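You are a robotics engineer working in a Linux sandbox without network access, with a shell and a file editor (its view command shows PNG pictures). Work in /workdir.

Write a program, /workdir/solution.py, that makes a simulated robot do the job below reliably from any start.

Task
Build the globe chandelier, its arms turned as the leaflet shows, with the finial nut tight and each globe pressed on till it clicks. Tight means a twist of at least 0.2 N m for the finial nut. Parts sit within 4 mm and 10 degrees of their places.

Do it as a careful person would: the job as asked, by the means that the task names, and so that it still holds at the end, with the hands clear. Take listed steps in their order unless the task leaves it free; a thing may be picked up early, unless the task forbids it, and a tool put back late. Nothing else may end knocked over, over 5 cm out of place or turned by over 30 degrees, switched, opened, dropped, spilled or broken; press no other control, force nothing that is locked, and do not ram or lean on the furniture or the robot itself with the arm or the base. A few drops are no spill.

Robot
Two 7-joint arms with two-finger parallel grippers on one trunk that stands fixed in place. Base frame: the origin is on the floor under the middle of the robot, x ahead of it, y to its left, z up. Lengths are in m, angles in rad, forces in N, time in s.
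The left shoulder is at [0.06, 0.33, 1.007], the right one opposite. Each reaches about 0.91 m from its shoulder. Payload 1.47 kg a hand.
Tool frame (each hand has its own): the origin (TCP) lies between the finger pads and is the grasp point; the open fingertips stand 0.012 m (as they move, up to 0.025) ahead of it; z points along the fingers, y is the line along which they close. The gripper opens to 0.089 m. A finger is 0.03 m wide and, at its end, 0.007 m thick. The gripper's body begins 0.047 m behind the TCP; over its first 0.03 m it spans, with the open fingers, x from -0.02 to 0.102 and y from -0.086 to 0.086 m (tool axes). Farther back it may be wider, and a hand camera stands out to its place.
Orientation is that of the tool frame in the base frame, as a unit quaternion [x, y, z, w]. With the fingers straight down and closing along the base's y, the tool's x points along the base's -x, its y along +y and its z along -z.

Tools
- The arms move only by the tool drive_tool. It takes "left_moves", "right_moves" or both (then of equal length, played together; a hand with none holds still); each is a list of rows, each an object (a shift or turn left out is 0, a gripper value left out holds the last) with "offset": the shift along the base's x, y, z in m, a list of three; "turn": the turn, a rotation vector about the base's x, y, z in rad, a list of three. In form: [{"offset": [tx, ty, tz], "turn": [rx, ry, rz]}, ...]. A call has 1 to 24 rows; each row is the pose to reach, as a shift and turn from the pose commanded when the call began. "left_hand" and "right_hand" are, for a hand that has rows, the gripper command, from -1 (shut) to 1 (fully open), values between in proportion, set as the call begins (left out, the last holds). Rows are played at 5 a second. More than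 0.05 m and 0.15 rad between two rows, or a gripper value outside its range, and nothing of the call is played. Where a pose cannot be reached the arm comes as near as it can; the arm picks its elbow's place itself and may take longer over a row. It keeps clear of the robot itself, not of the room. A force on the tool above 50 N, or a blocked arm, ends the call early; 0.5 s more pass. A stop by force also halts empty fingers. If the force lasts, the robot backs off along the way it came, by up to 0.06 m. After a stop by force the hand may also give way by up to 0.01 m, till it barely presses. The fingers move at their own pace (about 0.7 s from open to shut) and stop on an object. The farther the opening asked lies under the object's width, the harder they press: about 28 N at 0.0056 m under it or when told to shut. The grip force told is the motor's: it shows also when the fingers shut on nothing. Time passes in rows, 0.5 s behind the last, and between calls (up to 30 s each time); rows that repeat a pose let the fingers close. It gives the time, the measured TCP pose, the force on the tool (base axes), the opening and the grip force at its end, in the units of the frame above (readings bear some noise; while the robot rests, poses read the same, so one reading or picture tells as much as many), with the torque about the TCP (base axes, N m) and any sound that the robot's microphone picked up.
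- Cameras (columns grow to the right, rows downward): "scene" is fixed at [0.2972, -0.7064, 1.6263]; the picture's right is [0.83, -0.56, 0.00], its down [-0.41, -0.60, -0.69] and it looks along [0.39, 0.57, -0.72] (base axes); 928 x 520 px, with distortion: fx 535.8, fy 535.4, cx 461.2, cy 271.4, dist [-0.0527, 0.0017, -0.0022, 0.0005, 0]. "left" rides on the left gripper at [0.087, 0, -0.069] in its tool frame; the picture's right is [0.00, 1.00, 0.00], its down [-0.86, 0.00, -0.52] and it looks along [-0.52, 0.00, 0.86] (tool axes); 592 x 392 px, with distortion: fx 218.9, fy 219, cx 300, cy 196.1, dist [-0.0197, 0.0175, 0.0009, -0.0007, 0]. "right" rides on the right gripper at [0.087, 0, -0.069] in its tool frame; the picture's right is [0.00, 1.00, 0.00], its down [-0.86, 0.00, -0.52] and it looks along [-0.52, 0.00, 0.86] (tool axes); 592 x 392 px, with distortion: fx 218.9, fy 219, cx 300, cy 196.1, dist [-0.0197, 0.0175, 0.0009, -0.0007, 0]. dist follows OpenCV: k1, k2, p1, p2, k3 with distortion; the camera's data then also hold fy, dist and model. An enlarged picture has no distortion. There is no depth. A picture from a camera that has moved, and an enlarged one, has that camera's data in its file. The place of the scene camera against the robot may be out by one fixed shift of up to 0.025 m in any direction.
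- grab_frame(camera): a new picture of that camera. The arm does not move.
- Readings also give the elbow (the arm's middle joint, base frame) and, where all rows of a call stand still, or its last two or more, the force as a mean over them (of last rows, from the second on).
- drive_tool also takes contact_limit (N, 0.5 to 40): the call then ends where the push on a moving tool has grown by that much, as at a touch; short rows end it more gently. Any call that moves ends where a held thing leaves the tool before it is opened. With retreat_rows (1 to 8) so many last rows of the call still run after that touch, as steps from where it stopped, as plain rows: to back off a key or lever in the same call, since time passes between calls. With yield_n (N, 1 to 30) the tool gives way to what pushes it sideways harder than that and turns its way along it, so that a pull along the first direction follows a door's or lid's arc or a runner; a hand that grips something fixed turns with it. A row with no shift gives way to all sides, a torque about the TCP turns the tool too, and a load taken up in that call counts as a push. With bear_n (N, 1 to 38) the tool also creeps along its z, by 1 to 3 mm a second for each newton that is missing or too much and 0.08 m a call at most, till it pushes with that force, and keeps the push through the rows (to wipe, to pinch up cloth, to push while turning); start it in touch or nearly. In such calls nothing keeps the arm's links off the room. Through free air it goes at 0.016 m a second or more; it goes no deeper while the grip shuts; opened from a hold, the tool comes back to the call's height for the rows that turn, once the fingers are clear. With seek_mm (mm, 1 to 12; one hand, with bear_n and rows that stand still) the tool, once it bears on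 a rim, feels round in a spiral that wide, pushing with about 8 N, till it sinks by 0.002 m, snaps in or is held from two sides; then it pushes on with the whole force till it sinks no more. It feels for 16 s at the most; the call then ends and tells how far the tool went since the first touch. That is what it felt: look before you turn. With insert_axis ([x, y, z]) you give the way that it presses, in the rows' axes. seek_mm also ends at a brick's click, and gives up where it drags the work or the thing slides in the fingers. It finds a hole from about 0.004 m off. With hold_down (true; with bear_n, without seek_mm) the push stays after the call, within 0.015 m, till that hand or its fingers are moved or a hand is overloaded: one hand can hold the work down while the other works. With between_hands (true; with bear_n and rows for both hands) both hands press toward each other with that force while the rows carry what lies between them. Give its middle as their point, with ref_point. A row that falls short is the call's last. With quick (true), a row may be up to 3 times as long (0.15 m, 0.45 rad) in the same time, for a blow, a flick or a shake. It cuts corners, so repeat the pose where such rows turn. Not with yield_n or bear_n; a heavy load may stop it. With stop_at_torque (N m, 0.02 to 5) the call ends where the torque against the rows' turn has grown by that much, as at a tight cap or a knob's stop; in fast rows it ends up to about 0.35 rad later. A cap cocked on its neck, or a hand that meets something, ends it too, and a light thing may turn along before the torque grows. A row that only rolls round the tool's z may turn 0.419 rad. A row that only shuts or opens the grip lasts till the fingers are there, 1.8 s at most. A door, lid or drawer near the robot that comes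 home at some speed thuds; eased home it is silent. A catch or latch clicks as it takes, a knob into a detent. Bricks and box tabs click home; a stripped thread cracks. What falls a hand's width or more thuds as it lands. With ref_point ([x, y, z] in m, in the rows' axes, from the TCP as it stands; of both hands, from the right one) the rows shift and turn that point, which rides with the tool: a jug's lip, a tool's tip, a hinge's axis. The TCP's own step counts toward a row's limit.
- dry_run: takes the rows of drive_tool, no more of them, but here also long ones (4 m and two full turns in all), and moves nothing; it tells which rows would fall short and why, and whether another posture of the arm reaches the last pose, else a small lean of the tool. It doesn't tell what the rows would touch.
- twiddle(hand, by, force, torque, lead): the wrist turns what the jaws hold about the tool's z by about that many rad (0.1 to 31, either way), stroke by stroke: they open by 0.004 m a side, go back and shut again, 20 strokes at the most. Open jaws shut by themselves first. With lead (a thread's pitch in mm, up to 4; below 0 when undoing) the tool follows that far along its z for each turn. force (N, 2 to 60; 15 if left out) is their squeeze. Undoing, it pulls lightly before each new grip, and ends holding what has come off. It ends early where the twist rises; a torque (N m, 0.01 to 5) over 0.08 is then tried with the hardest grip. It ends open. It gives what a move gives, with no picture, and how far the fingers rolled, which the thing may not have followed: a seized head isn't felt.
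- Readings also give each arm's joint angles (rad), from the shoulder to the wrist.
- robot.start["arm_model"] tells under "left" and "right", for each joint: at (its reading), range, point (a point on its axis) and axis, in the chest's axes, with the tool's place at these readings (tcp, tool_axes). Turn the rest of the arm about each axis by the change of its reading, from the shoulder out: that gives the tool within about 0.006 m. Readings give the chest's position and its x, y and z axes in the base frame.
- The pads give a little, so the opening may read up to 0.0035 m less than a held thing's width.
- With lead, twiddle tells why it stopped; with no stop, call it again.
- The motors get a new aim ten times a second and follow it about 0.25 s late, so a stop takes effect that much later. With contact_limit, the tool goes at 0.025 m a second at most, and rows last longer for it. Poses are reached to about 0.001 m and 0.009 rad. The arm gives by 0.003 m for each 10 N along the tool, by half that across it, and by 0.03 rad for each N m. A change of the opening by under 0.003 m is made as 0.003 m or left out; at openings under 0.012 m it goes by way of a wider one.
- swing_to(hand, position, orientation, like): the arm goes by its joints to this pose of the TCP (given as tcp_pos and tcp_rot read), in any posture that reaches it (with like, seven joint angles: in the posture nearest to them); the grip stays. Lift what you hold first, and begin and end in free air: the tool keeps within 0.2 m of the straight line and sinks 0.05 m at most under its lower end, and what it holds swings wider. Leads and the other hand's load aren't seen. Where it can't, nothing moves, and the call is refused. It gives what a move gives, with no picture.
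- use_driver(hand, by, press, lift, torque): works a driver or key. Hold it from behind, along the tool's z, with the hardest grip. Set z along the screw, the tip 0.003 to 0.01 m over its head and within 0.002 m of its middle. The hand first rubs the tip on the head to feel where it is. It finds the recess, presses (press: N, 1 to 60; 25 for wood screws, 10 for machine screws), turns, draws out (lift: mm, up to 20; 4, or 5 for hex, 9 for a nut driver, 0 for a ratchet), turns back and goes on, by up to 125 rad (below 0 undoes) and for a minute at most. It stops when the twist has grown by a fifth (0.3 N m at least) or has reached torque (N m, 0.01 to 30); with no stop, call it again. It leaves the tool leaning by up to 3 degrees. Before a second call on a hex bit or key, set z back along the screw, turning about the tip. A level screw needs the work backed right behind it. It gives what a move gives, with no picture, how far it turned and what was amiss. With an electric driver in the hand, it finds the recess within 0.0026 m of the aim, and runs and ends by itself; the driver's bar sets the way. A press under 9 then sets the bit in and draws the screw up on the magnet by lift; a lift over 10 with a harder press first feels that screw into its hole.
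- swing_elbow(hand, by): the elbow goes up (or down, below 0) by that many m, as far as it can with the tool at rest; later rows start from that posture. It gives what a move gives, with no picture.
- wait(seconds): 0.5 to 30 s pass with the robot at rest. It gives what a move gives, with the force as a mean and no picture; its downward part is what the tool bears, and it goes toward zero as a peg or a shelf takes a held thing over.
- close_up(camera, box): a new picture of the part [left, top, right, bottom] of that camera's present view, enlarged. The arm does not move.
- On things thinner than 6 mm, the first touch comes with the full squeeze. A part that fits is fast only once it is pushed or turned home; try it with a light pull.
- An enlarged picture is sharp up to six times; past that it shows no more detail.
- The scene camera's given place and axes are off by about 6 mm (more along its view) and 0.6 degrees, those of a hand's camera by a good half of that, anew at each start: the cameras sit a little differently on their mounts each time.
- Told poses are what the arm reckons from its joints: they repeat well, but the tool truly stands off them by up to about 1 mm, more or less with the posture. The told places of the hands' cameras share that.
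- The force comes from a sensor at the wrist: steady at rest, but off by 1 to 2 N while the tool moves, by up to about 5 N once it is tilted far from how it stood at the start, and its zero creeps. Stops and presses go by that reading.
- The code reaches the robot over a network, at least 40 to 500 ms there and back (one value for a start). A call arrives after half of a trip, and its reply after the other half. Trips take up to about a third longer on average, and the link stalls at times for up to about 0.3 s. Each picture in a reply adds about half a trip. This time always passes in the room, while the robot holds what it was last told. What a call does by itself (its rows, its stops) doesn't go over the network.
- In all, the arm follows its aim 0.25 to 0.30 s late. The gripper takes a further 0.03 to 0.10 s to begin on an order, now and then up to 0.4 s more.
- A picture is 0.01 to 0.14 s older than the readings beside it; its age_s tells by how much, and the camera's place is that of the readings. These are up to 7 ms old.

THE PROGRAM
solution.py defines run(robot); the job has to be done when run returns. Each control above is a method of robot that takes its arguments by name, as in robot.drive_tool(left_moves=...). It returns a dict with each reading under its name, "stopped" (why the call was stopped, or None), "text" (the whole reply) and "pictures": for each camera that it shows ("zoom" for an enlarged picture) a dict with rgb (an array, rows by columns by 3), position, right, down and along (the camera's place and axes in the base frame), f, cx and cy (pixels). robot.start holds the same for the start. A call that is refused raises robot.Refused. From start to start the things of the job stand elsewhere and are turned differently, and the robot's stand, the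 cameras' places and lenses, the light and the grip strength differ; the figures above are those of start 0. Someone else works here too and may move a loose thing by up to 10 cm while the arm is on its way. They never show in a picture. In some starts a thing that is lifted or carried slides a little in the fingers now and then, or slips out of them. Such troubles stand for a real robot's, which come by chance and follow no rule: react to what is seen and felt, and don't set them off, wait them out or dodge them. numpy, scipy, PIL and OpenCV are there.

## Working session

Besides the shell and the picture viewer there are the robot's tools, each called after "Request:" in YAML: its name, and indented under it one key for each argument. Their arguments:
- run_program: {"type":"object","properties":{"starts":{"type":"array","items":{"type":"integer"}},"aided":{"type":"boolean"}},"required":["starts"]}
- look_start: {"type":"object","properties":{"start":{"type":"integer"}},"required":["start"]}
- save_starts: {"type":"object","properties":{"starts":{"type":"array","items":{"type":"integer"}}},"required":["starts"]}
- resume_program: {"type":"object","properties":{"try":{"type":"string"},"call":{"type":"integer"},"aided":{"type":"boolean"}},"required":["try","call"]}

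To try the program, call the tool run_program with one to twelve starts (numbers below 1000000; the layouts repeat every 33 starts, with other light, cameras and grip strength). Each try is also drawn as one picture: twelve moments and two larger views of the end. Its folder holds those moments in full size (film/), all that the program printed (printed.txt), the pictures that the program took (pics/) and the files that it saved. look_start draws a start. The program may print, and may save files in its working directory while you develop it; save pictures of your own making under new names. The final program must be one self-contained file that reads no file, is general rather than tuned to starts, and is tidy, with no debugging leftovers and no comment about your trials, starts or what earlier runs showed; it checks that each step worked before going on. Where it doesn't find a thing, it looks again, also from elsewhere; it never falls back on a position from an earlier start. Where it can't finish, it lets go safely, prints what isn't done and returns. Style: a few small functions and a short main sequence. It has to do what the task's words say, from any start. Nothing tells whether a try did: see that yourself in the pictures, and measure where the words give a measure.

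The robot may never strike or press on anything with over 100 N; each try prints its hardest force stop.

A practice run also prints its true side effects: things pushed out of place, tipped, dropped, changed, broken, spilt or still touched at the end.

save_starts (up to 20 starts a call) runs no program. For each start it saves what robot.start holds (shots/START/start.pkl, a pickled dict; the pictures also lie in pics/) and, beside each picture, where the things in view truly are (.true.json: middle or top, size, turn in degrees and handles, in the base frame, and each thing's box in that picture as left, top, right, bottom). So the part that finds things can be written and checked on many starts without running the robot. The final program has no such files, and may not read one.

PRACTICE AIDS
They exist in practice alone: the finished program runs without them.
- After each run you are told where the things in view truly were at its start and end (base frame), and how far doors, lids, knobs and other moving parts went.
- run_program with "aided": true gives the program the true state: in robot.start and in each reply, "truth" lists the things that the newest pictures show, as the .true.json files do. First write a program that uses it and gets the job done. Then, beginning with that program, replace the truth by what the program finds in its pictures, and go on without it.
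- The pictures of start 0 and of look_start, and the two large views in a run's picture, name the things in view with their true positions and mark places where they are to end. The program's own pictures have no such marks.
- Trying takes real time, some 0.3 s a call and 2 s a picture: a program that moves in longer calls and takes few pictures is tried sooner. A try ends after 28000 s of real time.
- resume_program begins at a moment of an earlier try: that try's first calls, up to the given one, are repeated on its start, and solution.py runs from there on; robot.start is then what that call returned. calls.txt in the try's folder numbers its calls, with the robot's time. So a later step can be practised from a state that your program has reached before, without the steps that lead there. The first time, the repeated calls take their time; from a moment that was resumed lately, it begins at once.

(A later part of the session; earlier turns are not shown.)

View /tmp/last.png

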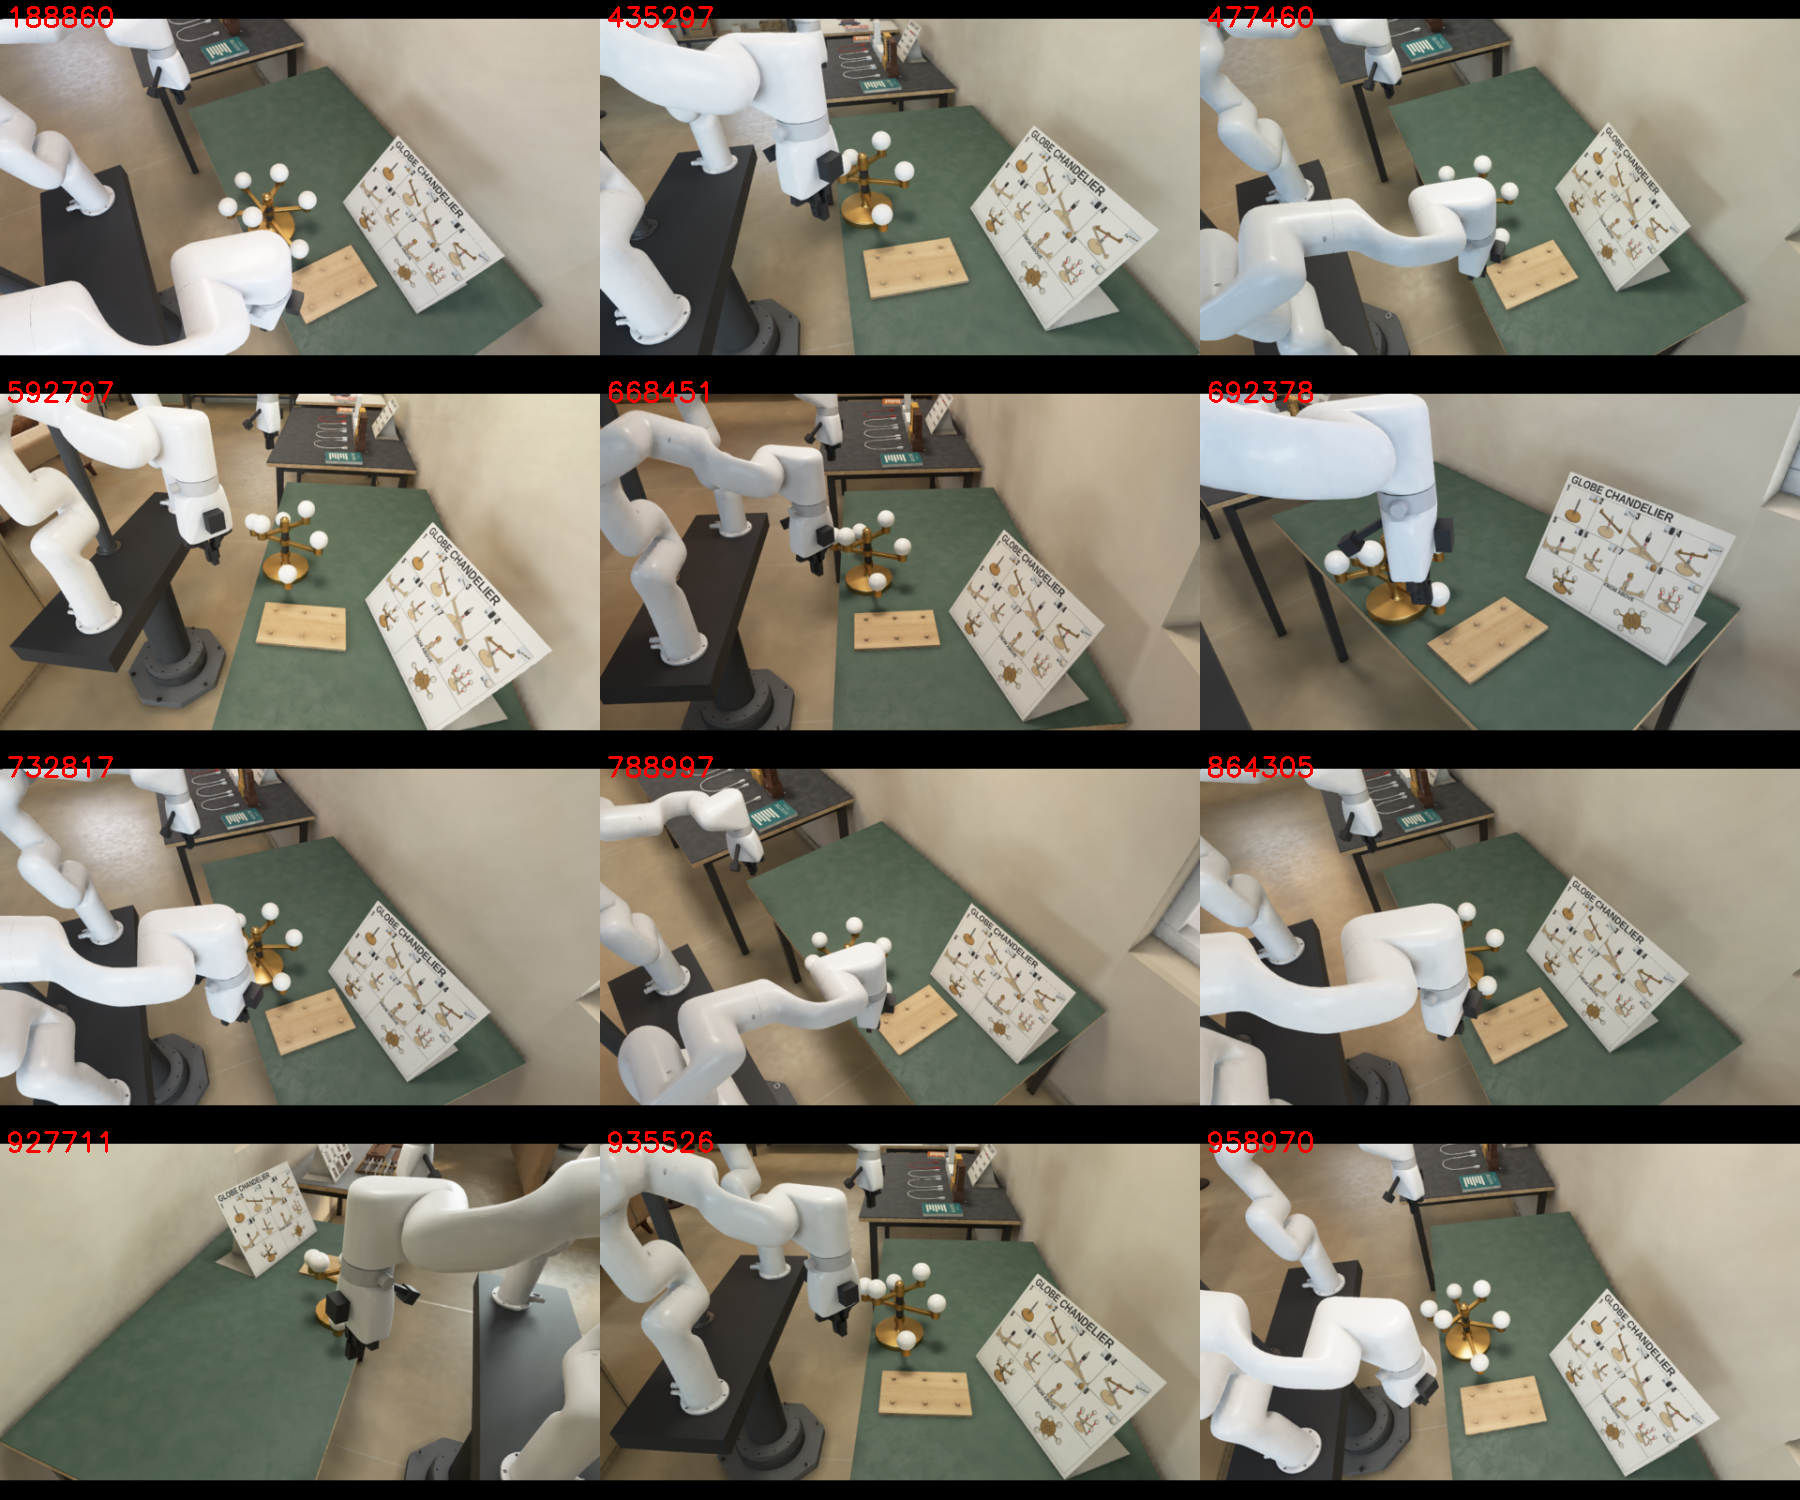

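View /workdir/runs/033_start592797/film.png

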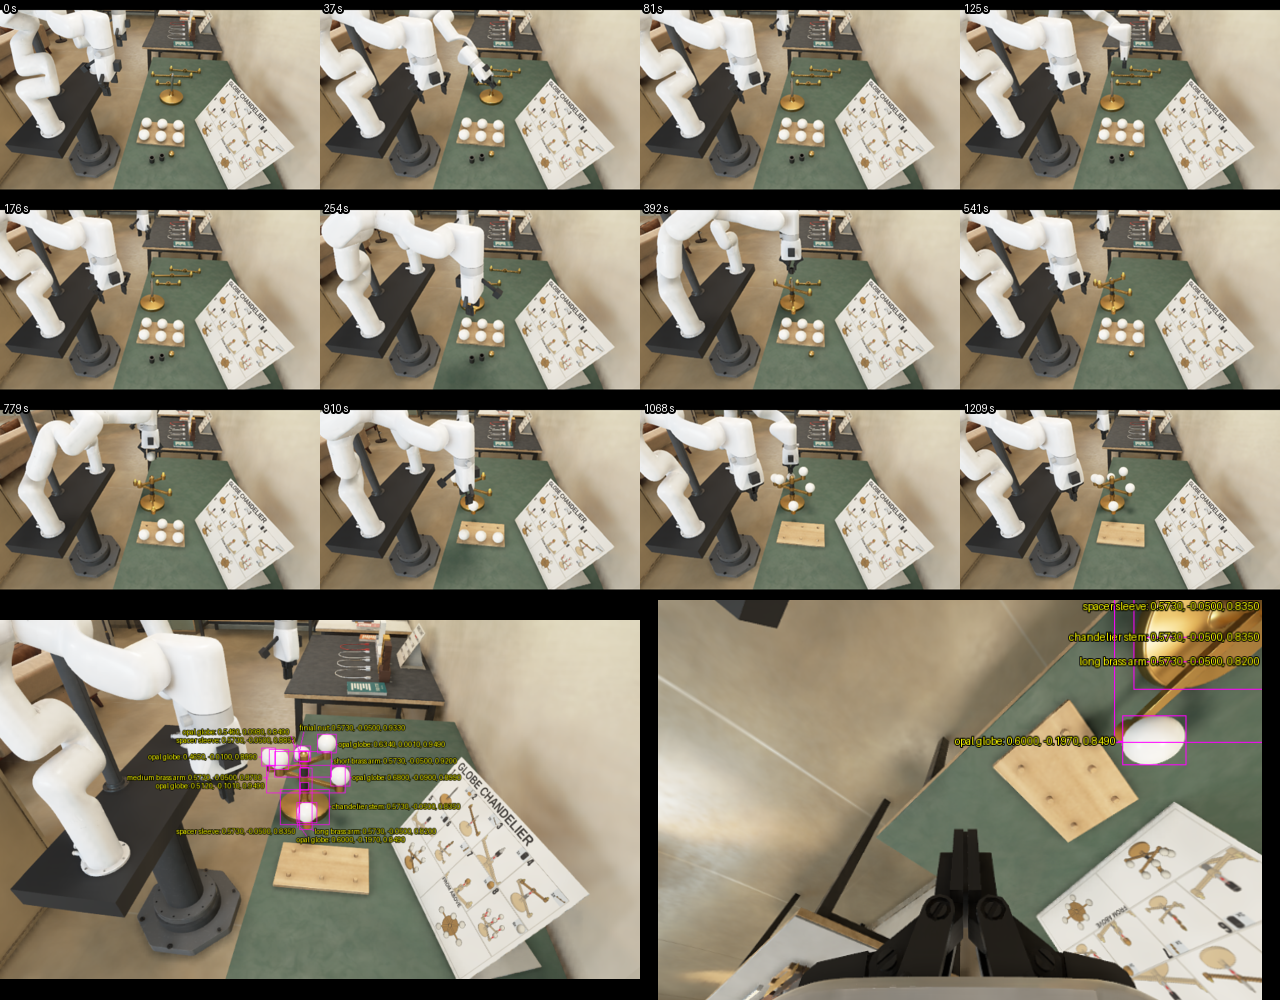

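View /tmp/leaf2.png

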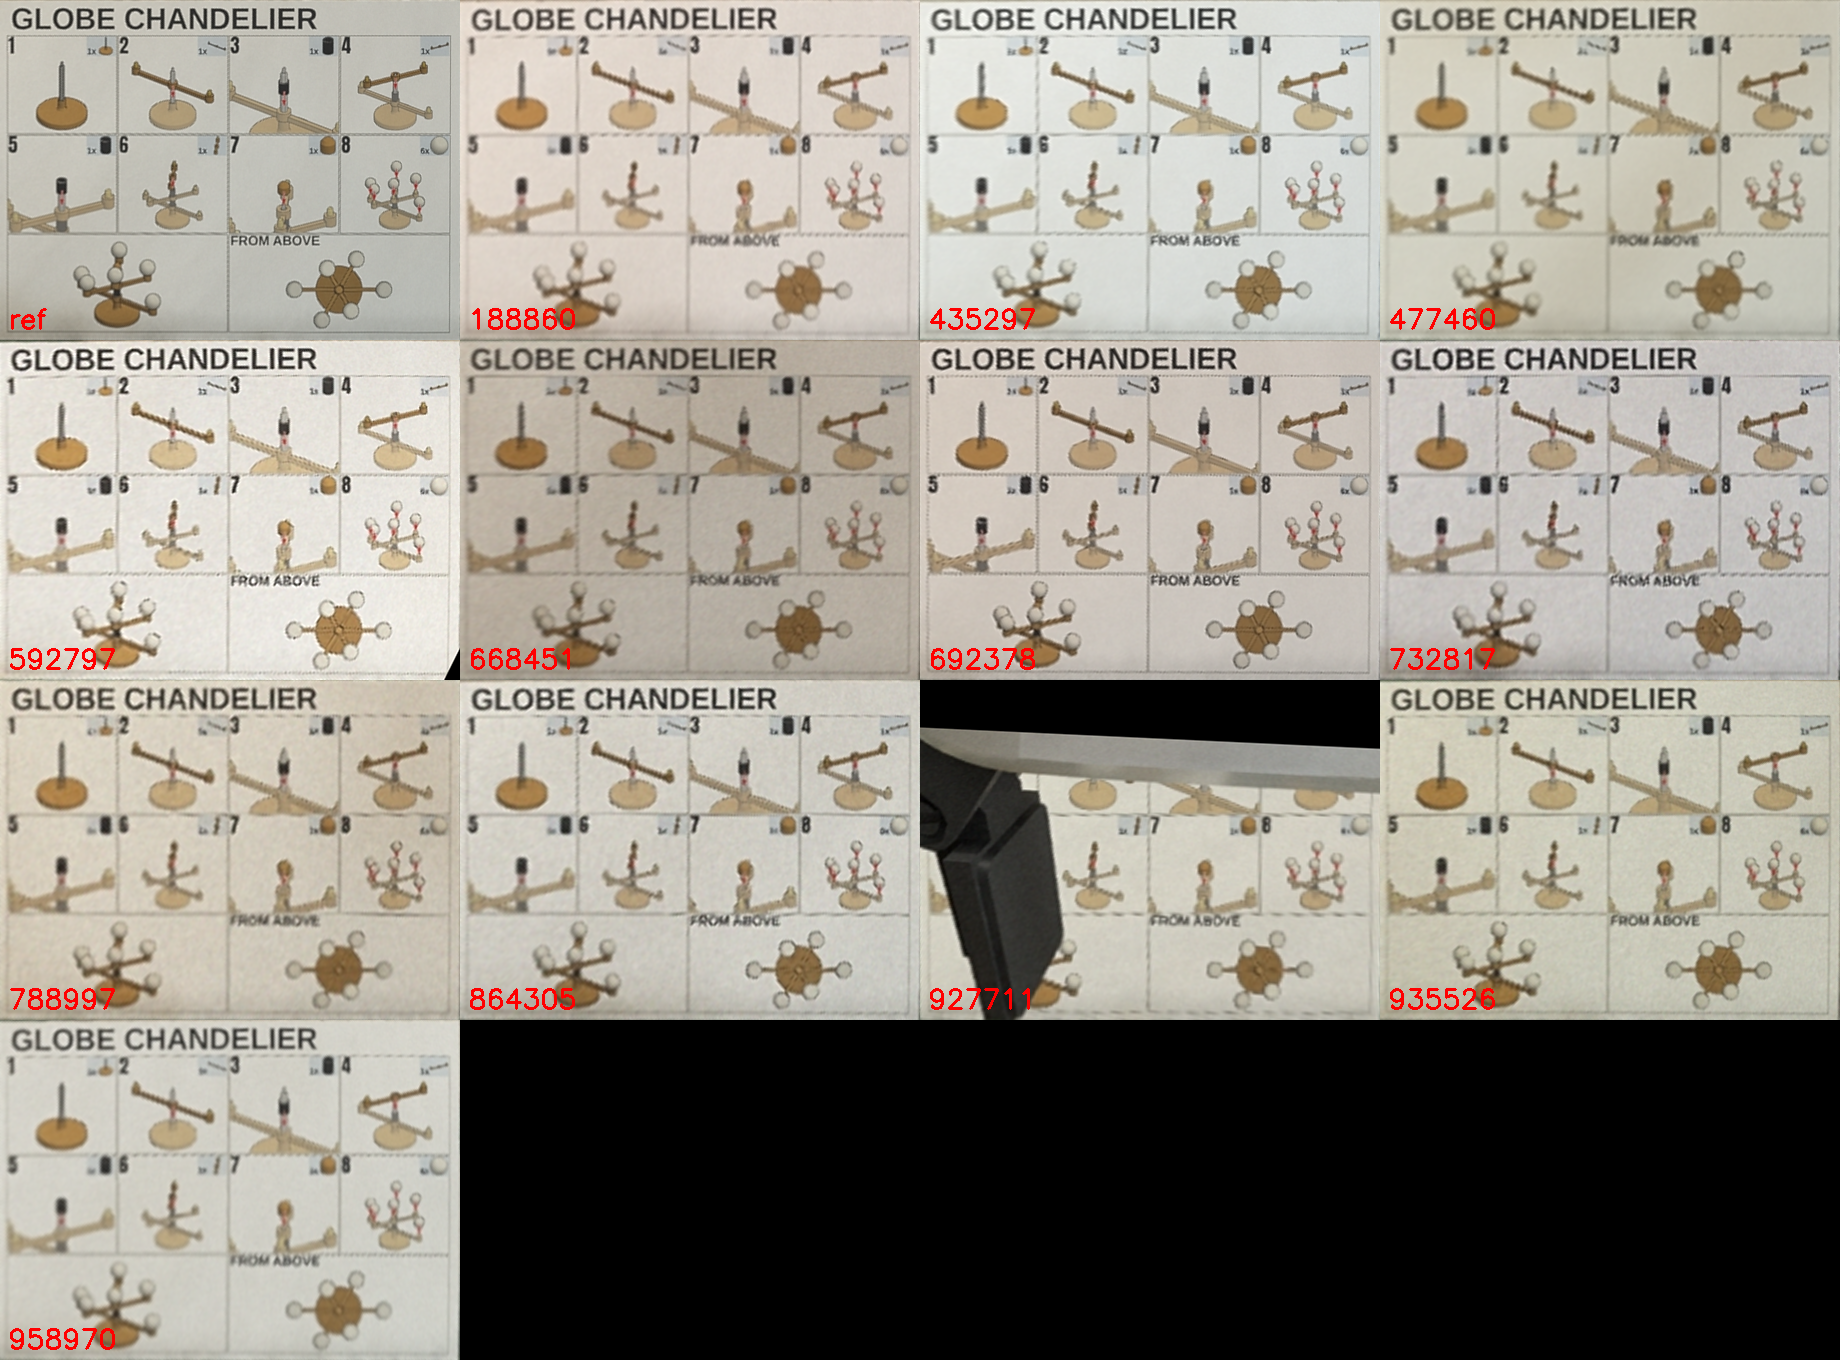

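```bash
cd /workdir; for d in runs/033_start*; do cmp -s solution.py $d/solution.py || echo "differs: $d"; done; python -m py_compile solution.py && echo compiles; grep -n "^import\|^from" solution.py; grep -nic "truth\|pickle\|debug\|trial\|imwrite\|imread\|np.load" solution.py
```

```text
compiles
8:import itertools
9:from contextlib import suppress
10:from dataclasses import dataclass, replace
12:import cv2
13:import numpy as np
14:from numpy.linalg import inv, norm
15:from scipy.spatial import KDTree
16:from scipy.spatial.transform import Rotation
0
```

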